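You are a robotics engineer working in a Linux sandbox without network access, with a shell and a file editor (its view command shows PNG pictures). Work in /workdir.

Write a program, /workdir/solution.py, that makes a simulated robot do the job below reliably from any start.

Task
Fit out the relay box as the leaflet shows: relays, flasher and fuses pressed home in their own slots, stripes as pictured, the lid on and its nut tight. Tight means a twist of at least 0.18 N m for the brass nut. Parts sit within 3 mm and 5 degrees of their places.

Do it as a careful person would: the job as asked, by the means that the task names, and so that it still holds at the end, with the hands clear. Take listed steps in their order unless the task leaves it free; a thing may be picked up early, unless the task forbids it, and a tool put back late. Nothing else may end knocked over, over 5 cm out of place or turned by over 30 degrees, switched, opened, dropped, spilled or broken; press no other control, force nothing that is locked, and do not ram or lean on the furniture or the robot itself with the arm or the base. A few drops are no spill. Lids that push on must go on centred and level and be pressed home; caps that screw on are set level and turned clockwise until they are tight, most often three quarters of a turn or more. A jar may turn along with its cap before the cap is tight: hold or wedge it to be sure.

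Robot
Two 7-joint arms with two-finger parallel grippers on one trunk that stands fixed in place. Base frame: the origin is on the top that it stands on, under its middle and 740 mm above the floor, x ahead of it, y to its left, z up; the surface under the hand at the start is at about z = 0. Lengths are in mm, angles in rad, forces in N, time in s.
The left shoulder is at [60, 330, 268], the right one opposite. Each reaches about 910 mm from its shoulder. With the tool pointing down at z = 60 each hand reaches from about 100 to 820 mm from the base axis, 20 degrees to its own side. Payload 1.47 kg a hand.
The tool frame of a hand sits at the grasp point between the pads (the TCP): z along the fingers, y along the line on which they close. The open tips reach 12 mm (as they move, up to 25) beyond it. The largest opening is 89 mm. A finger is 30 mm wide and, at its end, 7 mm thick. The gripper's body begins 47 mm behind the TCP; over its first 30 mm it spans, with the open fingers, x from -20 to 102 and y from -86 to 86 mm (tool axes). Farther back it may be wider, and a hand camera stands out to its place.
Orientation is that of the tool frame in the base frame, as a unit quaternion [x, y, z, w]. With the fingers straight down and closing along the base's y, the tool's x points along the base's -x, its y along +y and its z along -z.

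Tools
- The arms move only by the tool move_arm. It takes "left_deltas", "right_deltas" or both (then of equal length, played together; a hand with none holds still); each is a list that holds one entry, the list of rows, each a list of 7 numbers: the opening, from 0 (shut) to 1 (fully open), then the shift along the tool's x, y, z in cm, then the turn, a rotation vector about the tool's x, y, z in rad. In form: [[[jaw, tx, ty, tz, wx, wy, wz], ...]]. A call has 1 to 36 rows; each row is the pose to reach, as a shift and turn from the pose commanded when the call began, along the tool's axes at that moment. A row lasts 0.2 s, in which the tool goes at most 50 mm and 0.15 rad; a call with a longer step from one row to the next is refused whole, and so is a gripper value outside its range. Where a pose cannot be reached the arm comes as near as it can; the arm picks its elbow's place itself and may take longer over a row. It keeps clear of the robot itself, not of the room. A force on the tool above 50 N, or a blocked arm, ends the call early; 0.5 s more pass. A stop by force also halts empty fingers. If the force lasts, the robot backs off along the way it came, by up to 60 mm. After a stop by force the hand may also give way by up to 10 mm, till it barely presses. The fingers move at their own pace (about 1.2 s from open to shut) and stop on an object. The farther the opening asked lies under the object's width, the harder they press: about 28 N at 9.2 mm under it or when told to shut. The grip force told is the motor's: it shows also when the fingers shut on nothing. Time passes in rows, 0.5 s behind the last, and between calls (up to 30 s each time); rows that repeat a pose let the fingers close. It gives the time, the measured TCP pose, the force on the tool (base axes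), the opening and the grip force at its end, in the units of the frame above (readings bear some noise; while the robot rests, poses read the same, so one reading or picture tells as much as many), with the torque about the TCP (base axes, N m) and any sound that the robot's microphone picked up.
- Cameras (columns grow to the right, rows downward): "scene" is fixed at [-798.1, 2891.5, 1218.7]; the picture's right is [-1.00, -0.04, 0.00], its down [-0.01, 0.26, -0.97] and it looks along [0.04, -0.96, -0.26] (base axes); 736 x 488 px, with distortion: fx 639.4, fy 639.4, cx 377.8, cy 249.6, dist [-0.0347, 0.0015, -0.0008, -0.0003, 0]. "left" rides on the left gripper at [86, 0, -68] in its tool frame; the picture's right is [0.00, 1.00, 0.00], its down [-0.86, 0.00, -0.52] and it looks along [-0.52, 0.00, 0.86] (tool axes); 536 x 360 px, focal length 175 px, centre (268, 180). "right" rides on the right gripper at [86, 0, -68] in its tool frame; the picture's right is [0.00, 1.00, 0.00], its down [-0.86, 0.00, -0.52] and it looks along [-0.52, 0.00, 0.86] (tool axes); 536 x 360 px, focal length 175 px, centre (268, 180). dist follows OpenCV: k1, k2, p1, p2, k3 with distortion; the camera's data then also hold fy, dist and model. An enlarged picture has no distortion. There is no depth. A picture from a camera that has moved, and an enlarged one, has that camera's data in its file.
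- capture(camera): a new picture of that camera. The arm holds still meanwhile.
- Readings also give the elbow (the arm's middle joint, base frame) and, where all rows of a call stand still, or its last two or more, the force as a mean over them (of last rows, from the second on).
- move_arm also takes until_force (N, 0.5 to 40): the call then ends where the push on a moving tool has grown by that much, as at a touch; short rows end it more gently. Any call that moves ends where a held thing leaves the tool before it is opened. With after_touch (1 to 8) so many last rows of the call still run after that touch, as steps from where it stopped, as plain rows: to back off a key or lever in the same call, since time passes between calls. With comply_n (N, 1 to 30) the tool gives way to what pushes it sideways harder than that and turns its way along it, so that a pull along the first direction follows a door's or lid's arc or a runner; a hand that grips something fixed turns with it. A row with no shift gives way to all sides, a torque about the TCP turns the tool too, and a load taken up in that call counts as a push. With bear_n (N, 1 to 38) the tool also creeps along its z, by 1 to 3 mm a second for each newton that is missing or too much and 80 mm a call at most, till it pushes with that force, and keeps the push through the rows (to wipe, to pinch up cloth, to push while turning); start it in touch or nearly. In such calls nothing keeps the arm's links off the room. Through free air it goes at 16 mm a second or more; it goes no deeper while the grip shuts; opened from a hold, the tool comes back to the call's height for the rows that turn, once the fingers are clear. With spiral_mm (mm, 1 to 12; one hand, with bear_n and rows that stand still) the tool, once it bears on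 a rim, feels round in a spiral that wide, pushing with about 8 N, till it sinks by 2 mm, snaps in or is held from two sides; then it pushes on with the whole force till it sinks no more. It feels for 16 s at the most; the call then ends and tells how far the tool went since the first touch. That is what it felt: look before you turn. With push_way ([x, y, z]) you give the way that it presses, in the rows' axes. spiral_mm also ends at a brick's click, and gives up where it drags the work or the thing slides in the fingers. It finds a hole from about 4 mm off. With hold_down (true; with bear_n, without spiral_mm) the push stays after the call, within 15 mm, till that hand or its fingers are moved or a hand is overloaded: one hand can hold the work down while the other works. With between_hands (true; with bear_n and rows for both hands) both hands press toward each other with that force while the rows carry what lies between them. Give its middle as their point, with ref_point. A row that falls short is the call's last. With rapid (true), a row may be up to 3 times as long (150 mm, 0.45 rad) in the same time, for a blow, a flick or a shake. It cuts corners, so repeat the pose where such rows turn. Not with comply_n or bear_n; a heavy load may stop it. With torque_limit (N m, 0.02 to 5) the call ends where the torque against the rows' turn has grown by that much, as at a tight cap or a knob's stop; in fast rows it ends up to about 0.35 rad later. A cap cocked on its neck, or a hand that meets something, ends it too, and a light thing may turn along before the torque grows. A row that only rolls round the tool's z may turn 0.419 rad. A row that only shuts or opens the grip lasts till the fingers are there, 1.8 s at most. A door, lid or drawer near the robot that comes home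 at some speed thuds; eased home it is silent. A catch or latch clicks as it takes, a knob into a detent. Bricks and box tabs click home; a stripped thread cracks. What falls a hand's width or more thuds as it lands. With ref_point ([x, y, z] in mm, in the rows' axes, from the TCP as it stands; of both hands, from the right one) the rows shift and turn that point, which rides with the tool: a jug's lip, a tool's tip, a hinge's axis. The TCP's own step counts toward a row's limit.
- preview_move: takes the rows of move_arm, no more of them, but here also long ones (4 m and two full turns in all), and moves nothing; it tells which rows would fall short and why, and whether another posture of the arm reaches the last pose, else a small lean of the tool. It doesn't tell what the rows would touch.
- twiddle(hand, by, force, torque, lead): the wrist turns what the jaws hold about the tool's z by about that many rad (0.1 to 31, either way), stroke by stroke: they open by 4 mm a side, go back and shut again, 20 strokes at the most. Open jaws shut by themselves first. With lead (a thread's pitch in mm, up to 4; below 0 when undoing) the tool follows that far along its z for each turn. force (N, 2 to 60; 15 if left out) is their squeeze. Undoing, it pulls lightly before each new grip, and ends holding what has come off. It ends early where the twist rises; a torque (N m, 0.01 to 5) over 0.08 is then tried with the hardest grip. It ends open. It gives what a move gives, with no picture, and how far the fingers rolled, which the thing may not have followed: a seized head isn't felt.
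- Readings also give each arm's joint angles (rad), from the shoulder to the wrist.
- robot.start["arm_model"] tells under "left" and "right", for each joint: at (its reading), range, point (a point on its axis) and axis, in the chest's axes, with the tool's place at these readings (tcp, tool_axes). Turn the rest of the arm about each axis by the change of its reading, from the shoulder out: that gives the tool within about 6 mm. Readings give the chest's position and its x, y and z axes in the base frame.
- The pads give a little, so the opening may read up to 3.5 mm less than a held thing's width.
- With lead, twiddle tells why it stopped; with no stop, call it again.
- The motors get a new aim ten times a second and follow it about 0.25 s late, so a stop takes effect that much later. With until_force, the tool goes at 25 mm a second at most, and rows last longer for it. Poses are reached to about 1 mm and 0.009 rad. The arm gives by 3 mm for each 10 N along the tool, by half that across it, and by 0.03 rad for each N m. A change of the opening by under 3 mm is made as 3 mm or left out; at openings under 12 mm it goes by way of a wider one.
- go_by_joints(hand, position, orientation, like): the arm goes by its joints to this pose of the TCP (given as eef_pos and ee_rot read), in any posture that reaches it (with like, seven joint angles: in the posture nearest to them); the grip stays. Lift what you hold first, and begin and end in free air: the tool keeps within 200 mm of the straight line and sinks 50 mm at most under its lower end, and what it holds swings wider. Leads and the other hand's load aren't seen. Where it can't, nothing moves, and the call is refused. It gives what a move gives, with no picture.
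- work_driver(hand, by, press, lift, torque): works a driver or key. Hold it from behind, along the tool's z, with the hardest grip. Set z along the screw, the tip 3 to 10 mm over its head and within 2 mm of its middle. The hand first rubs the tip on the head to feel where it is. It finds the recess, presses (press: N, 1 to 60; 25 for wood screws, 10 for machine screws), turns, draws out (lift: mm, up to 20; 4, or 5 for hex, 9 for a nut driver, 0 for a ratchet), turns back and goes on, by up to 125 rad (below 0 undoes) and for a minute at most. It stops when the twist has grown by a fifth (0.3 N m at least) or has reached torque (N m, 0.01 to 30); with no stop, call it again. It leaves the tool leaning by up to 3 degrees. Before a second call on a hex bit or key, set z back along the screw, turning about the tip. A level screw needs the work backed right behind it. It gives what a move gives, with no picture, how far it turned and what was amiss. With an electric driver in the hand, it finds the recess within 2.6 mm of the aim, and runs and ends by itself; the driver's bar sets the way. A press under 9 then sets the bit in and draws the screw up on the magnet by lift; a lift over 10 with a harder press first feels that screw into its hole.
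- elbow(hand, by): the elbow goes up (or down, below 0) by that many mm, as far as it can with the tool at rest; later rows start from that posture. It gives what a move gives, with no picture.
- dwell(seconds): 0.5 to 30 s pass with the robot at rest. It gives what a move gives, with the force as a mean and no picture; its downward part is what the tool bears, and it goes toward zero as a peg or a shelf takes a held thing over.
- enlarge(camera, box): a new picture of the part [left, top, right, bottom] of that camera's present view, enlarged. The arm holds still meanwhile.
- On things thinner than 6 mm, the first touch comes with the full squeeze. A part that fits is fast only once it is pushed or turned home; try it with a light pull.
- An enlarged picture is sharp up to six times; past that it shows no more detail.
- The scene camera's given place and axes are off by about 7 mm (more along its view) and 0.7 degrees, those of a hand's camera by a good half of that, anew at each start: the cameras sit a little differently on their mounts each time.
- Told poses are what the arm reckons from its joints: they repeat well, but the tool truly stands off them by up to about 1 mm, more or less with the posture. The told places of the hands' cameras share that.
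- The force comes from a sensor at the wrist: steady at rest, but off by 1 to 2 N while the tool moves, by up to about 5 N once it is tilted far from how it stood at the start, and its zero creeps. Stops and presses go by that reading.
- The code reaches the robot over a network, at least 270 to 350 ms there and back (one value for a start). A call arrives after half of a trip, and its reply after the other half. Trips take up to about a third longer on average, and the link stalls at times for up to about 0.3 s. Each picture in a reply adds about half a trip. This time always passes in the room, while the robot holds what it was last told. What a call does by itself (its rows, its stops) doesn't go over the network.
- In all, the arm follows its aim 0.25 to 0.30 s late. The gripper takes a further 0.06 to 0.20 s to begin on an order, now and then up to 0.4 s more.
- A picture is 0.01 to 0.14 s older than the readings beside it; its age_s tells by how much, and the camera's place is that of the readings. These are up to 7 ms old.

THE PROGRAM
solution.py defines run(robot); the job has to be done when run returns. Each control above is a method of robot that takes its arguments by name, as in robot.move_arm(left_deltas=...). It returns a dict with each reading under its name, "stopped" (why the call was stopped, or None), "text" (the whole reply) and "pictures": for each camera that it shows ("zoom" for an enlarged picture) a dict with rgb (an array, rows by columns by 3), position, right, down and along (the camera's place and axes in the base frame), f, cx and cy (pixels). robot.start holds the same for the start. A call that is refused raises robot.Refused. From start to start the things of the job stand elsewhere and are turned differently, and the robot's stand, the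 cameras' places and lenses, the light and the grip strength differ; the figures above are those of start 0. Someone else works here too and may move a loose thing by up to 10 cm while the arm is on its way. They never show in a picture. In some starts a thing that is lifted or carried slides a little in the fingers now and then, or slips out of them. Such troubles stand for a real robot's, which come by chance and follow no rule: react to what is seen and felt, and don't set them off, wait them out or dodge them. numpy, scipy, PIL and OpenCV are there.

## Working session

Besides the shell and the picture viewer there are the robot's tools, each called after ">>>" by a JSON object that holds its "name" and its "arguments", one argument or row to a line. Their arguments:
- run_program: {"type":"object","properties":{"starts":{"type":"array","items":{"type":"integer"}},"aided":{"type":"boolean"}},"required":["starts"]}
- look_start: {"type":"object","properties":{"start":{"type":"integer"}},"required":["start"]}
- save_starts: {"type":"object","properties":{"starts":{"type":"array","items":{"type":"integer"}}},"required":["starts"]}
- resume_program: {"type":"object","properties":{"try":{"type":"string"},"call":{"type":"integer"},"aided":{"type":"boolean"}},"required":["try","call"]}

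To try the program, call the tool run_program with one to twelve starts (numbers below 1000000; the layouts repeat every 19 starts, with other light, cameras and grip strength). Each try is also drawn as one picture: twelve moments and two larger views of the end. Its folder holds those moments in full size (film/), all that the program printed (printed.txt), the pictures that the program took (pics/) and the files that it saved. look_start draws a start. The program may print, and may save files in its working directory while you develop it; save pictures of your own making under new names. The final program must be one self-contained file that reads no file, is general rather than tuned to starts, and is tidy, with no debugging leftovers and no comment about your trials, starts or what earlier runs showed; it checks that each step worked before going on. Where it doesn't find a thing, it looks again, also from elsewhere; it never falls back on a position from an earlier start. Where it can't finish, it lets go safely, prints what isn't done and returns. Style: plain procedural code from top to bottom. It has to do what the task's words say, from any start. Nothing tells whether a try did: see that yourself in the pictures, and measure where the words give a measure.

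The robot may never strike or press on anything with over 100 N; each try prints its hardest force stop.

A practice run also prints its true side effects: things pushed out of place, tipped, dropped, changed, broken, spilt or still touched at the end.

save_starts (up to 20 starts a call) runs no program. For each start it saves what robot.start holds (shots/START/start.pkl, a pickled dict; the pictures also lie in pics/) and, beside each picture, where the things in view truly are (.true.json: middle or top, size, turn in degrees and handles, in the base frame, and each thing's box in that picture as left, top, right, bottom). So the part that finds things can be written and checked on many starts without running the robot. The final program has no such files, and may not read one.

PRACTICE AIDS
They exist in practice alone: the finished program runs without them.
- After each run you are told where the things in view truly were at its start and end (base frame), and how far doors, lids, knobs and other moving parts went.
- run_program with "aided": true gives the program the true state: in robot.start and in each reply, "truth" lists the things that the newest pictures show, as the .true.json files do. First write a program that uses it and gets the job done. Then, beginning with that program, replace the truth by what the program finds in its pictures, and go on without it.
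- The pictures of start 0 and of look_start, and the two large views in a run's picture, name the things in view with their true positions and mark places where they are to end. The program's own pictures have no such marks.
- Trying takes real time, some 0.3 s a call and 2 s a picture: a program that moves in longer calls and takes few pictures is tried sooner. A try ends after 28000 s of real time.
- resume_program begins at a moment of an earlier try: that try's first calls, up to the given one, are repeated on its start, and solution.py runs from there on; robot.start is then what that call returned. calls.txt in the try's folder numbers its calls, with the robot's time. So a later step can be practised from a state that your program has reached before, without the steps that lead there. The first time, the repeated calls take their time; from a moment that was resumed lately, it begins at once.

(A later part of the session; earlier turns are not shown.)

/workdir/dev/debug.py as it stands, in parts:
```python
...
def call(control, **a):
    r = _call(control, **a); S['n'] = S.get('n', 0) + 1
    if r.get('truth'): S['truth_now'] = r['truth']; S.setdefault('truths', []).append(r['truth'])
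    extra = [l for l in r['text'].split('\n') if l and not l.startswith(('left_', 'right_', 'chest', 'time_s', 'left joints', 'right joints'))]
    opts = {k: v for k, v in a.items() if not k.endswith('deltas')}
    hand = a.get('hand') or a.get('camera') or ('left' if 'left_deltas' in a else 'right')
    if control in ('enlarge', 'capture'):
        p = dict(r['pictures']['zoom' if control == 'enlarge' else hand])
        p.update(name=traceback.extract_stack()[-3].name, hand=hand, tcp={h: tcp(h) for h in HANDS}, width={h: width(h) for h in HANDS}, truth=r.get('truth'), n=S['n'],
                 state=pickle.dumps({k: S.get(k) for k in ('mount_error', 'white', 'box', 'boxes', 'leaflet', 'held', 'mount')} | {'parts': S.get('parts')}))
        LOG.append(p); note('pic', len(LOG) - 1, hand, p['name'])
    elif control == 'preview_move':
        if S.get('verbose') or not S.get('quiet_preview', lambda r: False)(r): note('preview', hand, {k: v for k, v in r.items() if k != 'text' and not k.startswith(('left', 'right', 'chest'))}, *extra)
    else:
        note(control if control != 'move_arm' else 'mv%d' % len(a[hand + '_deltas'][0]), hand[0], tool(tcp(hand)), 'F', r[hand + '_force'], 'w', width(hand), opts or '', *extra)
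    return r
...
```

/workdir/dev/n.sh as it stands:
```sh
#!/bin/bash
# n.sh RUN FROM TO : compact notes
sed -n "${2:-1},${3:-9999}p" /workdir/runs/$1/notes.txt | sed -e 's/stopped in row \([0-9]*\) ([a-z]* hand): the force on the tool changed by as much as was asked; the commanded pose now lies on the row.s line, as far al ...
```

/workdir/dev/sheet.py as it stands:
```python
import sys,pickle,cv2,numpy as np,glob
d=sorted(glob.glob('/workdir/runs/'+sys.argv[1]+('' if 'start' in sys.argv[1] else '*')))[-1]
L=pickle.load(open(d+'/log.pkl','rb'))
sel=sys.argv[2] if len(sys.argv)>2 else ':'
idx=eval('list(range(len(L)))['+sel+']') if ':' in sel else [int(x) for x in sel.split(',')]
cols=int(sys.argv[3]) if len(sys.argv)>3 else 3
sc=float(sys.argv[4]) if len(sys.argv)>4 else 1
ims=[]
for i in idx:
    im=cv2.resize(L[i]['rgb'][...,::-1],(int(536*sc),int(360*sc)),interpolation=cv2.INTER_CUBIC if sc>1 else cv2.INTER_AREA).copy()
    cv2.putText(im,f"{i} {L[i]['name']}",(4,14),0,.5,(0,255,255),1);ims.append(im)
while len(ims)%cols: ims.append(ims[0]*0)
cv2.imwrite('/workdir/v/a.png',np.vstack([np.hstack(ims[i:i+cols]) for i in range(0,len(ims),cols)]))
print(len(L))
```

```bash
cd /workdir && dev/n.sh 007_start14 22 135
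```

```text
[37 #20] mv9 l [329.5 330.7 299.8] cam45 F [-0.1, 0.3, 0.5] w 88.9 head pan, tilt: [-0.19, 1.042]
[39 #21] mv6 l [296.3 371.7 164.6] cam90 F [0.0, 0.3, 0.3] w 60.1 head pan, tilt: [-0.19, 1.042]
[39 #22] pic 10 left closeup
[41 #23] mv2 l [296.4 285.3 164.4] z[0. 0.01 -1. ] cam90 F [0.1, 0.6, 0.3] w 60.1 head pan, tilt: [-0.19, 1.042]
[41 #24] pic 11 left closeup
[41 #24] located orange fuse [297.2 300.9 16.2] [90.8 -2. -1.4] [296.83 290.12 16.01] hint [297. 296. 17.] 0.8453380339785316 0.89630836
[41 #24] level [297.2 300.8 16.4] [90. -1.5 -1.5] 0.8228659800279375
[43 #25] mv1 l [297.3 309.2 137.7] cam88 F [-0.2, -0.1, 0.4] w 36.7 head pan, tilt: [-0.19, 1.042]
[45 #26] mv2 l [297.3 309. 68.2] cam88 F [-0.2, 0.2, 0.7] w 36.7 head pan, tilt: [-0.19, 1.042]
[47 #27] mv7 l [297.7 309.2 37.9] cam88 F [0.1, 0.1, 0.7] w 36.7 uf8 head pan, tilt: [-0.19, 1.042]
[48 #28] mv1 l [297.6 309.3 37.9] cam88 F [0.1, -0.1, 0.9] w 29.2 head pan, tilt: [-0.19, 1.042]
[50 #29] mv4 l [297. 309.1 67.2] cam88 F [-0.3, 0.2, 0.2] w 29.2 head pan, tilt: [-0.19, 1.042]
[52 #30] mv3 l [297.5 309. 157.2] cam88 F [-0.1, 0.1, 0.2] w 29.2 head pan, tilt: [-0.19, 1.042]
[52 #31] pic 12 left inhand
[52 #31] inhand [0.5 0. 0.5] [-0. -0.1 0. ] mid shift [0.41 0.06 0.56] 0.8517633734254014
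[55 #32] mv8 l [236.7 -4.5 214.2] z[0. -0.71 -0.71] cam90 F [-0.7, 1.0, -0.1] w 29.2 head pan, tilt: [-0.19, 1.042]
[56 #33] mv2 l [237.7 -4. 134.3] z[0. -0.71 -0.7 ] cam90 F [-1.1, 0.8, 0.1] w 29.2 head pan, tilt: [-0.19, 1.042]
[56 #34] pic 13 left inhand
[56 #34] inhand [0.8 0.6 0.2] [-0. -1.3 -0. ] mid shift [0.29 0.55 0.59] 0.8560482875492097
[62 #35] mv21 r [285.9 -228.5 257.5] z[-0. 0.38 -0.93] cam166 F [-0.2, -0.4, -0.3] w 24.6 head pan, tilt: [-0.19, 1.042]
[68 #36] mv21 r [240.6 -126.7 215. ] z[-0. 0.69 -0.72] cam11 F [-0.6, -0.5, -0.8] w 24.6 head pan, tilt: [-0.19, 1.042]
[69 #37] mv2 r [236.5 -116.2 211.1] z[0. 0.72 -0.69] cam0 F [-0.5, -0.3, -0.9] w 24.6 head pan, tilt: [-0.19, 1.042]
[71 #38] mv2 r [237.4 -76.8 173.7] z[0. 0.72 -0.69] cam0 F [-0.5, -0.6, -0.6] w 24.6 head pan, tilt: [-0.19, 1.042]
[71 #39] pic 14 right run
[71 #39] taker sees [-0.4 0.5 0.5] [-0.3 0.2 0.1] 0.8425561776653216
[74 #40] mv7 r [236.3 -51. 150.3] z[0. 0.72 -0.69] cam0 F [-0.5, -0.5, -0.7] w 24.6 uf5 head pan, tilt: [-0.19, 1.042]
[74 #41] pic 15 left run
[76 #42] mv1 r [236.4 -51.2 150.3] z[0. 0.72 -0.69] cam-0 F [-0.5, 0.1, -0.1] w 9.4 head pan, tilt: [-0.19, 1.042]
[76 #43] pic 16 left run
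[78 #44] mv1 l [237.4 -4. 134.5] z[0. -0.71 -0.71] cam90 F [-0.9, 0.7, 0.0] w 45.2 head pan, tilt: [-0.19, 1.042]
[79 #45] mv2 l [237.2 31.5 169.6] z[-0. -0.71 -0.71] cam90 F [-1.0, 0.7, 0.4] w 45.2 head pan, tilt: [-0.19, 1.042]
[79 #46] pic 17 left run
[79 #46] giver sees [0.3 0. -0.4] [0.2 0.7 -0.1] 0.8262631199466506
[79 #47] pic 18 right inhand
[79 #47] inhand [-2.4 -0.8 1.1] [-0.3 3.7 0. ] mid shift [-0.83 -0.64 1.03] 0.8892587768727017
[81 #48] mv2 l [237.7 74.2 211.9] z[-0. -0.71 -0.71] cam90 F [-0.6, 0.9, 0.1] w 45.2 head pan, tilt: [-0.19, 1.042]
[85 #49] mv11 l [330.7 330.1 299.9] cam45 F [0.3, 0.3, 0.4] w 45.2 head pan, tilt: [-0.19, 1.042]
[86 #50] mv2 r [237.5 -94.5 191.7] z[-0. 0.72 -0.69] cam0 F [-0.5, -0.3, -1.0] w 9.4 head pan, tilt: [-0.19, 1.042]
[91 #51] mv21 r [275. -56.1 196.4] z[-0. 0.45 -0.89] cam157 F [-0.2, -0.4, -0.3] w 9.0 head pan, tilt: [-0.19, 1.042]
[96 #52] mv21 r [312.6 -19.5 201. ] z[-0. 0.11 -0.99] cam-51 F [-0.1, -0.2, 0.0] w 9.0 head pan, tilt: [-0.19, 1.042]
[98 #53] mv7 r [325.1 -6.9 203.2] cam-0 F [-0.2, -0.1, 0.3] w 9.0 head pan, tilt: [-0.19, 1.042]
[100 #54] mv2 r [324.9 -7.3 114. ] cam0 F [0.0, -0.1, 0.4] w 9.0 head pan, tilt: [-0.19, 1.042]
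[100 #55] pic 19 right inhand
[100 #55] inhand [-1.9 -1.3 1.4] [-0.3 2.3 0. ] mid shift [-0.92 -1.12 1.36] 0.8494703218435669
[100 #56] pic 20 right deck
[100 #56] deck [0. -0.5 -0.4] [0.1 0.1 -0. ] 0.9419224301818718
[102 #57] mv1 r [323. -6.1 108.8] z[0.04 -0.01 -1. ] cam0 F [0.0, -0.1, 0.4] w 9.0 head pan, tilt: [-0.19, 1.042]
[102 #58] pic 21 right seat_part
[104 #59] mv1 r [323.2 -6.1 106.1] z[0.04 -0.01 -1. ] cam0 F [0.0, 0.1, 0.2] w 9.0 head pan, tilt: [-0.19, 1.042]
[104 #59] height [0.21 -0.22 12.06]
[104 #60] mv1 r [323.2 -5.6 104.6] z[0.04 -0.01 -1. ] cam0 F [-0.1, 1.1, 1.8] w 9.0 head pan, tilt: [-0.19, 1.042]
[104 #60] height [0.28 0.35 10.56]
[106 #61] mv1 r [323.1 -5.4 104.1] z[0.04 -0.01 -1. ] cam0 F [-1.8, -0.3, 6.5] w 9.0 head pan, tilt: [-0.19, 1.042]
[106 #61] height [0.11 0.47 10.06]
[107 #62] mv1 r [323.1 -5.4 103.5] z[0.04 -0.01 -1. ] cam0 F [-3.0, -0.8, 10.4] w 9.0 head pan, tilt: [-0.19, 1.042]
[107 #62] height [0.18 0.55 9.46]
[108 #63] mv1 r [323. -5.3 103.2] z[0.04 -0.01 -1. ] cam0 F [-6.1, -2.3, 15.8] w 9.0 head pan, tilt: [-0.19, 1.042]
[108 #63] height [0.01 0.57 9.16]
[109 #64] mv1 r [322.5 -5.5 99. ] z[0.04 -0.01 -1. ] cam0 F [-4.7, -0.7, 12.1] w 9.0 head pan, tilt: [-0.19, 1.042]
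[109 #64] height [-0.56 0.44 4.95]
[110 #65] mv1 r [322.6 -5.4 99. ] z[0.03 -0.01 -1. ] cam0 F [-6.1, -3.4, 18.6] w 9.0 head pan, tilt: [-0.19, 1.042]
[110 #65] height [-0.53 0.47 4.95]
[111 #66] mv1 r [322.7 -5.3 98.6] z[0.03 -0.01 -1. ] cam0 F [-7.4, -4.7, 22.3] w 9.0 head pan, tilt: [-0.19, 1.042]
[111 #66] height [-0.43 0.57 4.55]
[112 #67] mv1 r [322.8 -5. 98. ] z[0.03 -0.01 -1. ] cam0 F [-8.8, -6.3, 27.3] w 9.4 head pan, tilt: [-0.19, 1.042]
[112 #67] height [-0.33 0.87 3.95]
[112 #68] pic 22 right seat_part
[115 #69] mv1 r [322.8 -5.4 98. ] z[0.03 -0.01 -1. ] cam0 F [0.0, -0.1, 0.2] w 14.8 head pan, tilt: [-0.19, 1.042]
[116 #70] mv1 r [321.5 -6.6 126. ] z[0.04 -0.01 -1. ] cam0 F [-0.1, -0.1, 0.0] w 14.8 head pan, tilt: [-0.19, 1.042]
[116 #71] pic 23 right seat_part
[116 #71] after [-0. 0.2 3.8] [-0.4 -0.2 -0.4] 0.8237170364820801
[118 #72] mv1 r [322. -6.1 125.9] z[0.04 -0.01 -1. ] cam0 F [-0.1, -0.2, 0.1] w 0.0 head pan, tilt: [-0.19, 1.042]
[119 #73] mv1 r [325.3 -6.8 115.7] z[-0.01 0. -1. ] cam-0 F [-0.4, -0.3, 0.1] w 0.0 head pan, tilt: [-0.19, 1.042]
[121 #74] mv7 r [325.2 -6.9 108.3] z[-0.01 0. -1. ] cam-0 F [0.0, -0.6, 0.9] w 0.0 uf5 head pan, tilt: [-0.19, 1.042] TOUCH row5
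[121 #74] top [0.17 0.46 5.16]
[124 #75] mv11 r [324.8 -4.9 108.3] z[-0.01 0. -1. ] cam-0 F [-0.9, -0.1, 1.9] w 0.0 uf35 head pan, tilt: [-0.19, 1.042] TOUCH row11
[124 #75] top [-0.23 2.46 5.15]
[125 #76] mv2 r [325.1 -7.4 152.3] z[-0.01 0. -1. ] cam-0 F [-0.1, -0.2, 0.0] w 0.0 head pan, tilt: [-0.19, 1.042]
[125 #77] pic 24 right seat_part
[125 #77] after [0. 0. 4.7] [0.2 0.1 -0.2] 0.8184302972463869
[127 #78] mv2 r [326.4 -6.9 223.5] z[-0.01 0. -1. ] cam-0 F [-0.1, -0.5, 0.1] w 0.0 head pan, tilt: [-0.19, 1.042]
[129 #79] mv8 r [330.3 -330.7 300.3] cam-45 F [0.3, 0.0, 0.4] w 0.0 head pan, tilt: [-0.19, 1.042]
[132 #80] mv6 l [284.7 281.8 165.4] cam90 F [0.1, 0.2, 0.6] w 60.1 head pan, tilt: [-0.19, 1.042]
[132 #81] pic 25 left closeup
[133 #82] mv2 l [284.1 197.1 164.3] cam90 F [-0.3, 0.4, 0.5] w 60.1 head pan, tilt: [-0.19, 1.042]
[133 #83] pic 26 left closeup
[133 #83] located red fuse [286.9 211.6 15.3] [87. -25.3 -25.1] [281.11 202.43 15.41] hint [284. 207. 17.] 0.8725364962166966 0.8136406
[133 #83] level [286.8 211.2 16.4] [87.4 -25.4 -25.4] 0.8509255296615583
[136 #84] mv4 l [291.3 217.5 138. ] z[0. -0.01 -1. ] cam58 F [-0.3, -0.1, 0.3] w 37.1 head pan, tilt: [-0.19, 1.042]
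[137 #85] mv2 l [291.6 217.7 67.6] cam58 F [-0.1, -0.1, 0.1] w 37.1 head pan, tilt: [-0.19, 1.042]
[140 #86] mv7 l [292.2 217.7 45.9] cam58 F [0.9, 1.2, 1.5] w 37.1 uf8 head pan, tilt: [-0.19, 1.042] TOUCH row7
[141 #87] mv1 l [291.1 217.9 46.1] cam58 F [-0.2, -0.1, 0.3] w 0.0 head pan, tilt: [-0.19, 1.042]
[143 #88] mv4 l [291.1 217.9 76.5] z[0.01 -0. -1. ] cam58 F [-0.3, 0.1, 0.3] w 0.0 head pan, tilt: [-0.19, 1.042]
[144 #89] mv3 l [291.7 218.3 166.3] cam58 F [0.0, 0.3, 0.1] w 0.0 head pan, tilt: [-0.19, 1.042]
[144 #90] pic 27 left inhand
[144 #90] inhand [0. 0.1 0.3] [-0. 1.7 0. ] mid shift [0.65 0.07 -0.25] 0.06483383218074507
[148 #91] mv10 l [236.2 -5.2 213.7] z[-0.01 -0.68 -0.73] cam90 F [-0.8, 0.7, -0.4] w 0.0 head pan, tilt: [-0.19, 1.042]
[149 #92] mv2 l [237.4 -3.9 134.9] z[-0. -0.69 -0.72] cam90 F [-0.5, 0.3, 0.2] w 0.0 head pan, tilt: [-0.19, 1.042]
[149 #93] pic 28 left inhand
[149 #93] inhand [-0.2 0.2 0.6] [-0. 2. 0.] mid shift [0.5 0.2 -0.14] 0.09758820216141695
[155 #94] mv21 r [285.6 -224.8 261. ] z[-0.01 0.35 -0.94] cam166 F [-0.2, -0.6, -0.2] w 24.2 head pan, tilt: [-0.19, 1.042]
[160 #95] mv21 r [241.1 -120.7 221.2] z[-0. 0.66 -0.76] cam11 F [-0.6, -0.6, -0.9] w 24.2 head pan, tilt: [-0.19, 1.042]
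[161 #96] mv2 r [236.8 -109.4 217.8] z[-0. 0.68 -0.74] cam0 F [-0.6, -0.7, -0.9] w 24.2 head pan, tilt: [-0.19, 1.042]
[163 #97] mv2 r [237. -73.1 176.5] z[-0. 0.67 -0.74] cam0 F [-0.4, -0.6, -1.2] w 24.2 head pan, tilt: [-0.19, 1.042]
[163 #98] pic 29 right run
[163 #98] taker sees [0.1 0.9 -0.3] [-0.2 -0.1 -0.3] 0.33244695766536986
[166 #99] mv8 r [237.3 -48.1 152.1] z[0. 0.68 -0.74] cam-0 F [-0.5, -0.4, -0.8] w 24.2 uf5 head pan, tilt: [-0.19, 1.042]
[166 #100] pic 30 left run
[168 #101] mv1 r [237.3 -48.2 152.1] z[0. 0.68 -0.74] cam-0 F [-0.5, -0.6, -0.8] w 0.0 head pan, tilt: [-0.19, 1.042]
[168 #102] pic 31 left run
[170 #103] mv1 l [237.3 -4.2 135.1] z[0. -0.69 -0.73] cam90 F [-0.7, 0.5, 0.1] w 44.9 head pan, tilt: [-0.19, 1.042]
[171 #104] mv2 l [237.5 30.2 171.1] z[0. -0.69 -0.73] cam90 F [-0.4, 0.6, -0.1] w 44.9 head pan, tilt: [-0.19, 1.042]
[171 #105] pic 32 left run
[171 #105] giver sees [-1.9 -0.6 0.4] [0.1 0.4 0. ] 0.21475082969943252
```

```bash
cd /workdir && sed -i "s|-e 's/  \*/ /g'|-e 's/ head pan, tilt: [^]]*\\\\]//' -e 's/  */ /g'|" dev/n.sh && sed -i "s/'right joints'))\]/'right joints', 'head pan'))]/" dev/debug.py && python dev/sheet.py 007_start14 10:28 4 0.75; dev/n.sh 007_start13 14 | grep -v ' pic '
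```

```text
55
[21 #13] mv3 r [418.4 -370.2 219.6] z[-0.01 0.01 -1. ] cam-40 F [0.1, 0.1, 0.1] w 60.0 
[23 #15] mv2 r [352.9 -315.9 219.8] z[0. -0.01 -1. ] cam-40 F [0.2, -0.2, -0.2] w 60.0 
[23 #16] located lid [360.7 -321.5 62.8] [-0.3 4.4 7.6] [361.1 -321.49 67.82] hint [361. -322. 69.] 0.8470185810517007 0.86636776
[23 #16] level [361.3 -321.3 64. ] [-0. 0. 7.7] 0.6922268075269115
[26 #17] mv6 r [361.3 -320.9 188.7] cam-82 F [-0.1, 0.0, 0.1] w 50.0 
[27 #18] mv2 r [361.5 -320.6 119.8] cam-82 F [0.0, 0.0, 0.3] w 50.0 
[29 #19] mv7 r [361. -321.3 89.3] z[0. 0.01 -1. ] cam-82 F [0.1, 0.1, 0.0] w 50.0 uf8
[32 #20] mv1 r [361.4 -321.3 89.4] z[0. 0.01 -1. ] cam-82 F [-1.0, 0.2, 0.7] w 40.0 
[33 #21] mv4 r [361.2 -321.1 119.7] z[0. 0.01 -1. ] cam-82 F [0.0, -0.1, -2.1] w 40.0 
[35 #22] mv2 r [360.8 -321.5 209.1] z[0. 0.01 -1. ] cam-82 F [0.1, -0.2, -1.8] w 40.0 
[35 #23] inhand [0. 0.5 0.7] [0.1 0.3 0.2] mid shift [0.14 0.49 0.68] 0.7164616226571793
[38 #24] mv7 r [347.1 -50.3 218.8] z[-0. -0.01 -1. ] cam-90 F [-0.1, -0.1, -2.1] w 40.0 
[38 #25] inhand [0.3 -0.4 -0. ] [-0. -0. -0.2] mid shift [0.3 -0.41 -0.04] 0.7759317558842017
[38 #26] deck [-0.2 -0. -0.2] [0. -0. -0.] 0.9637559386716326
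[40 #27] mv2 r [347.9 -49.9 159.8] cam-90 F [-0.1, 0.3, -1.9] w 40.0 
[40 #28] inhand [-0.3 -0.2 0. ] [0.1 -0.1 0.1] mid shift [-0.31 -0.24 0.03] 0.7583295514939921
[43 #30] mv1 r [347.8 -48.8 157.7] cam-90 F [-0.1, -0.1, -1.9] w 40.0 
[46 #31] mv14 r [348. -48.5 133.5] cam-90 F [1.9, 1.7, -4.1] w 40.0 uf6 TOUCH row11
[46 #31] lid at [0.2 0.8 49.7] [-0.1 0. 0.1]
[48 #33] mv14 r [348.1 -48.6 131.6] z[0. -0.01 -1. ] cam-90 F [1.7, 1.9, -5.3] w 40.0 uf10 TOUCH row3
[48 #33] lid at [0.4 0.7 47.8] [-0.2 -0.1 0.1]
[51 #35] mv14 r [348.3 -48.6 126.6] cam-90 F [-0.5, 0.3, -2.0] w 40.0 uf20 TOUCH row7
[51 #35] lid at [0.6 0.8 42.8] [0.2 -0.1 0.1]
[52 #37] mv1 r [348.1 -49.8 126.4] cam-90 F [-0.1, 0.0, 0.0] w 54.8 
[54 #38] mv2 r [347.3 -49.4 206.3] cam-90 F [-0.1, -0.2, -0.2] w 54.8 
[56 #40] mv4 r [215.1 -97.7 219.9] cam-90 F [-0.2, 0.4, 0.0] w 54.8 
[56 #40] margin -0.10576870064397115
[60 #41] mv4 r [215.3 -157.8 120. ] z[-0. 0.49 -0.87] cam-90 F [0.0, -0.2, -0.1] w 54.8 
[60 #41] margin -0.0170867808465541
[62 #42] mv17 r [216. -157.8 121. ] z[-0.01 0.5 -0.87] cam-91 F [0.0, -0.2, 0.0] w 54.8 right hand out of reach, approached as far as the arm can: row 1 (row 1: joint 2, 4 at its end (1 is at the shoulder); short by 2.0 mm and 0.105 rad)
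[62 #43] margin -0.005986539873310631
[63 #44] mv17 r [217.2 -157.9 120. ] z[-0.01 0.51 -0.86] cam-94 F [-0.2, -0.3, -0.2] w 54.8 right hand out of reach, approached as far as the arm can: row 1 (row 1: joint 2, 4 at its end (1 is at the shoulder); short by 3.0 mm and 0.052 rad)
[66 #46] mv5 r [214.5 -97.2 220.2] z[0.01 0. -1. ] cam-90 F [0.3, -0.1, 0.1] w 54.8 
[67 #47] mv3 r [214.4 -173.4 163.9] z[0. 0.01 -1. ] cam-90 F [0.0, -0.5, 0.1] w 59.6 
[69 #49] mv2 r [215.1 -88. 165.2] z[-0.01 -0.01 -1. ] cam-90 F [-0.1, -0.4, -0.1] w 59.6 
[69 #50] located nut [215. -98.7 11.1] [-6.2 1. -1.8] [215.12 -97.85 18.51] hint [215. -98. 20.] 0.8353158944018364 0.90431446
[69 #50] level [215.1 -97.1 12. ] [-0. 0. -1.3] 0.7797393408545461
[71 #51] mv1 r [214.9 -97. 143.9] z[0. -0.01 -1. ] cam-90 F [-0.2, -0.2, 0.1] w 36.8 
[72 #52] mv2 r [214.7 -97.3 74.2] z[0. -0.01 -1. ] cam-90 F [0.2, -0.6, 0.1] w 36.8 
[75 #53] mv7 r [215.4 -96.5 43.6] cam-90 F [-0.1, -0.1, 0.3] w 36.8 uf8
[76 #54] mv1 r [215. -96.5 43.5] cam-90 F [-0.4, -0.2, 0.2] w 26.8 
[78 #55] mv4 r [215.2 -97.1 73.9] cam-90 F [-0.1, -0.1, -0.4] w 26.8 
[80 #56] mv3 r [215.6 -97.5 163.9] cam-90 F [0.1, -0.2, -0.5] w 26.8 
[82 #58] mv4 r [348.7 -49.1 179. ] cam-90 F [0.0, -0.3, -0.8] w 26.8 
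[83 #59] mv1 r [347. -49.5 161.5] cam-90 F [-0.1, -0.2, -0.5] w 26.8 
[86 #61] mv13 r [347. -49. 148.1] cam-90 F [-0.1, 0.1, 0.3] w 26.8 uf4 TOUCH row9
[86 #61] nut at [-0.6 0.2 58.5] [-0.1 -0.1 0. ]
[150 #63] twiddle r [347. -50.9 149.6] z[0. 0.01 -1. ] cam79 F [-0.1, -0.1, -0.2] w 40.8 {'hand': 'right', 'by': 20, 'force': 20, 'torque': 0.25, 'lead': 1.0} fingers rolled: 19.024 strokes: 7
[150 #63] nut at [-0.5 -1.4 60. ] [-0.2 -0.7 169.1]
[214 #65] twiddle r [346.8 -50.9 147.2] z[0.01 0. -1. ] cam69 F [-0.1, -0.1, -0.3] w 40.4 {'hand': 'right', 'by': 20, 'force': 20, 'torque': 0.25, 'lead': 1.0} fingers rolled: 15.882 strokes: 6
[214 #65] nut at [-0.5 -1.6 57.6] [-0.8 -0.3 159. ]
[240 #67] twiddle r [346.8 -50.5 146.3] z[0.01 0.01 -1. ] cam123 F [0.1, -0.2, -0.2] w 40.4 {'hand': 'right', 'by': 20, 'force': 20, 'torque': 0.25, 'lead': 1.0} fingers rolled: 2.304 strokes: 3 stopped: the twist at the wrist rose to the torque asked for
[240 #67] nut at [-0.7 -1. 56.7] [0.5 0.3 -147.1]
[241 #69] mv2 r [345.7 -50.6 206.4] z[0.01 0.01 -1. ] cam123 F [0.1, -0.4, -0.3] w 40.4 
```

View /workdir/v/a.png

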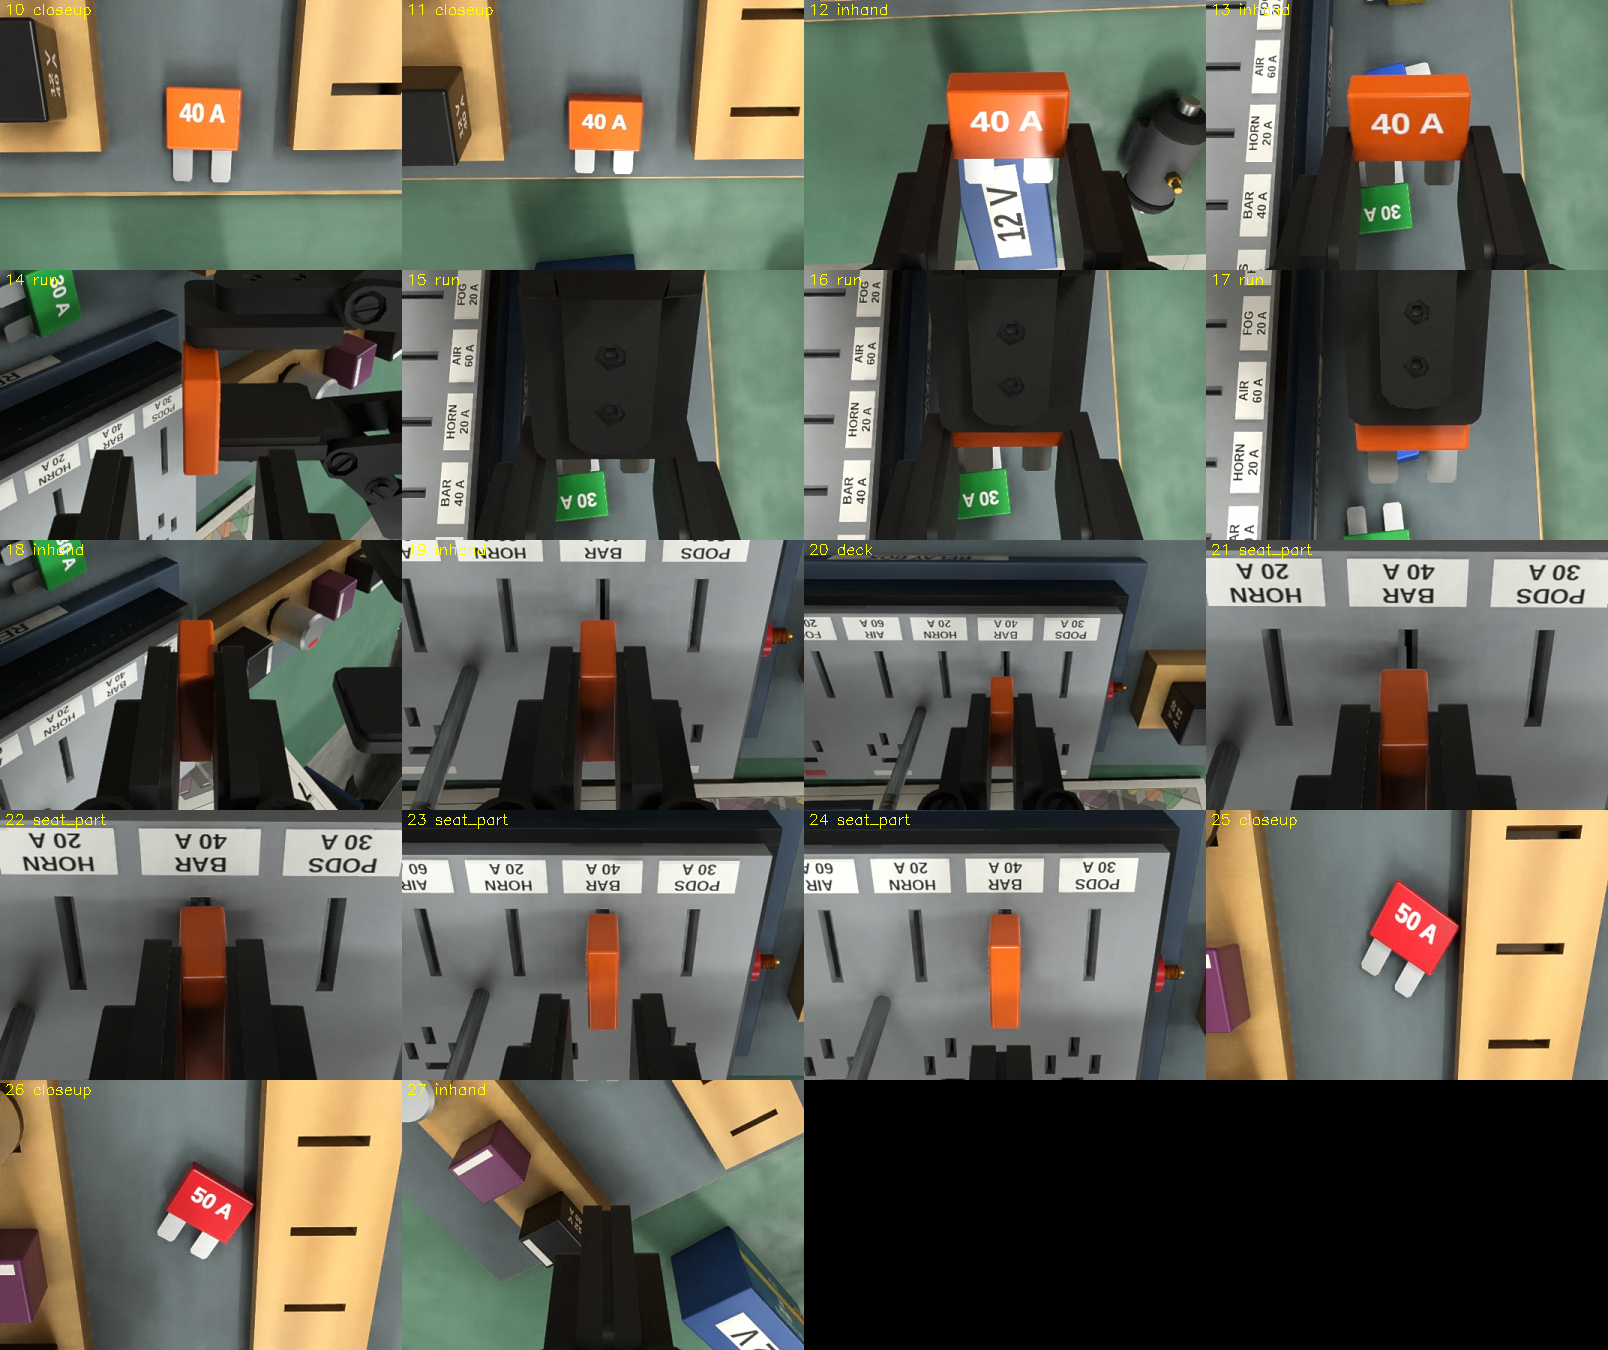

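```bash
cd /workdir && ls runs/007_start13 runs/007_start13/film; dev/n.sh 007_start0 101 | grep -A22 -e '#125' | cut -c1-120 | head -30; python dev/sheet.py 007_start13 8:28 4 0.75
```

```text
runs/007_start13:
calls.txt
film
film.png
log.pkl
notes.txt
pics
printed.txt
solution.py

runs/007_start13/film:
00_0s.png
01_17s.png
02_22s.png
03_33s.png
04_38s.png
05_52s.png
06_60s.png
07_71s.png
08_76s.png
09_151s.png
10_213s.png
11_242s.png
[170 #125] mv1 l [371.9 -118.1 116. ] z[0.04 -0. -1. ] cam0 F [-0.3, 0.0, -0.7] w 29.6 
[170 #126] pic 34 left seat_part
[171 #127] mv1 l [372. -118.1 113.5] z[0.04 -0. -1. ] cam0 F [-0.2, -0.1, -0.6] w 29.6 
[171 #127] height [-1.86 1.16 9.22]
[172 #128] mv1 l [372.1 -118.8 111.9] z[0.04 -0. -1. ] cam0 F [-0.1, -1.2, 0.3] w 29.6 
[172 #128] height [-1.76 0.37 7.61]
[174 #129] mv1 l [372.6 -118.6 109.1] z[0.04 -0.01 -1. ] cam0 F [-0.4, -2.7, 0.2] w 29.6 
[174 #129] height [-1.26 0.39 4.81]
[175 #130] mv1 l [372.5 -118.8 106.6] z[0.04 -0.01 -1. ] cam0 F [-0.6, -2.6, 0.7] w 29.6 
[175 #130] height [-1.36 0.19 2.31]
[176 #131] mv1 l [372.7 -118.8 104.8] z[0.04 -0.01 -1. ] cam0 F [-0.5, -2.5, 1.9] w 29.6 
[176 #131] height [-1.16 0.19 0.51]
[177 #132] mv1 l [373. -118.9 104.6] z[0.04 -0.01 -1. ] cam0 F [-1.5, -0.7, 6.6] w 29.6 
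[177 #132] height [-0.95 0.18 0.31]
[178 #133] mv1 l [373.4 -118.9 104.5] z[0.04 -0. -1. ] cam0 F [-2.4, 0.7, 10.3] w 29.6 
[178 #133] height [-0.46 0.27 0.21]
[179 #134] mv1 l [373.8 -119.2 104.4] z[0.04 -0. -1. ] cam0 F [-3.8, 2.4, 14.0] w 29.6 
[179 #134] height [0.03 -0.03 0.12]
[180 #135] mv1 l [374.1 -119.5 104. ] z[0.04 -0. -1. ] cam1 F [-4.3, 4.8, 18.9] w 29.6 
[180 #135] height [0.42 -0.24 -0.28]
[180 #136] pic 35 left seat_part
[183 #137] mv1 l [374.1 -119.2 104.3] z[0.04 -0. -1. ] cam1 F [-0.4, 0.0, -0.1] w 35.9 
[184 #138] mv1 l [371.5 -118. 133.1] z[0.04 -0. -1. ] cam1 F [-1.0, 0.4, -0.2] w 35.9 
28
```

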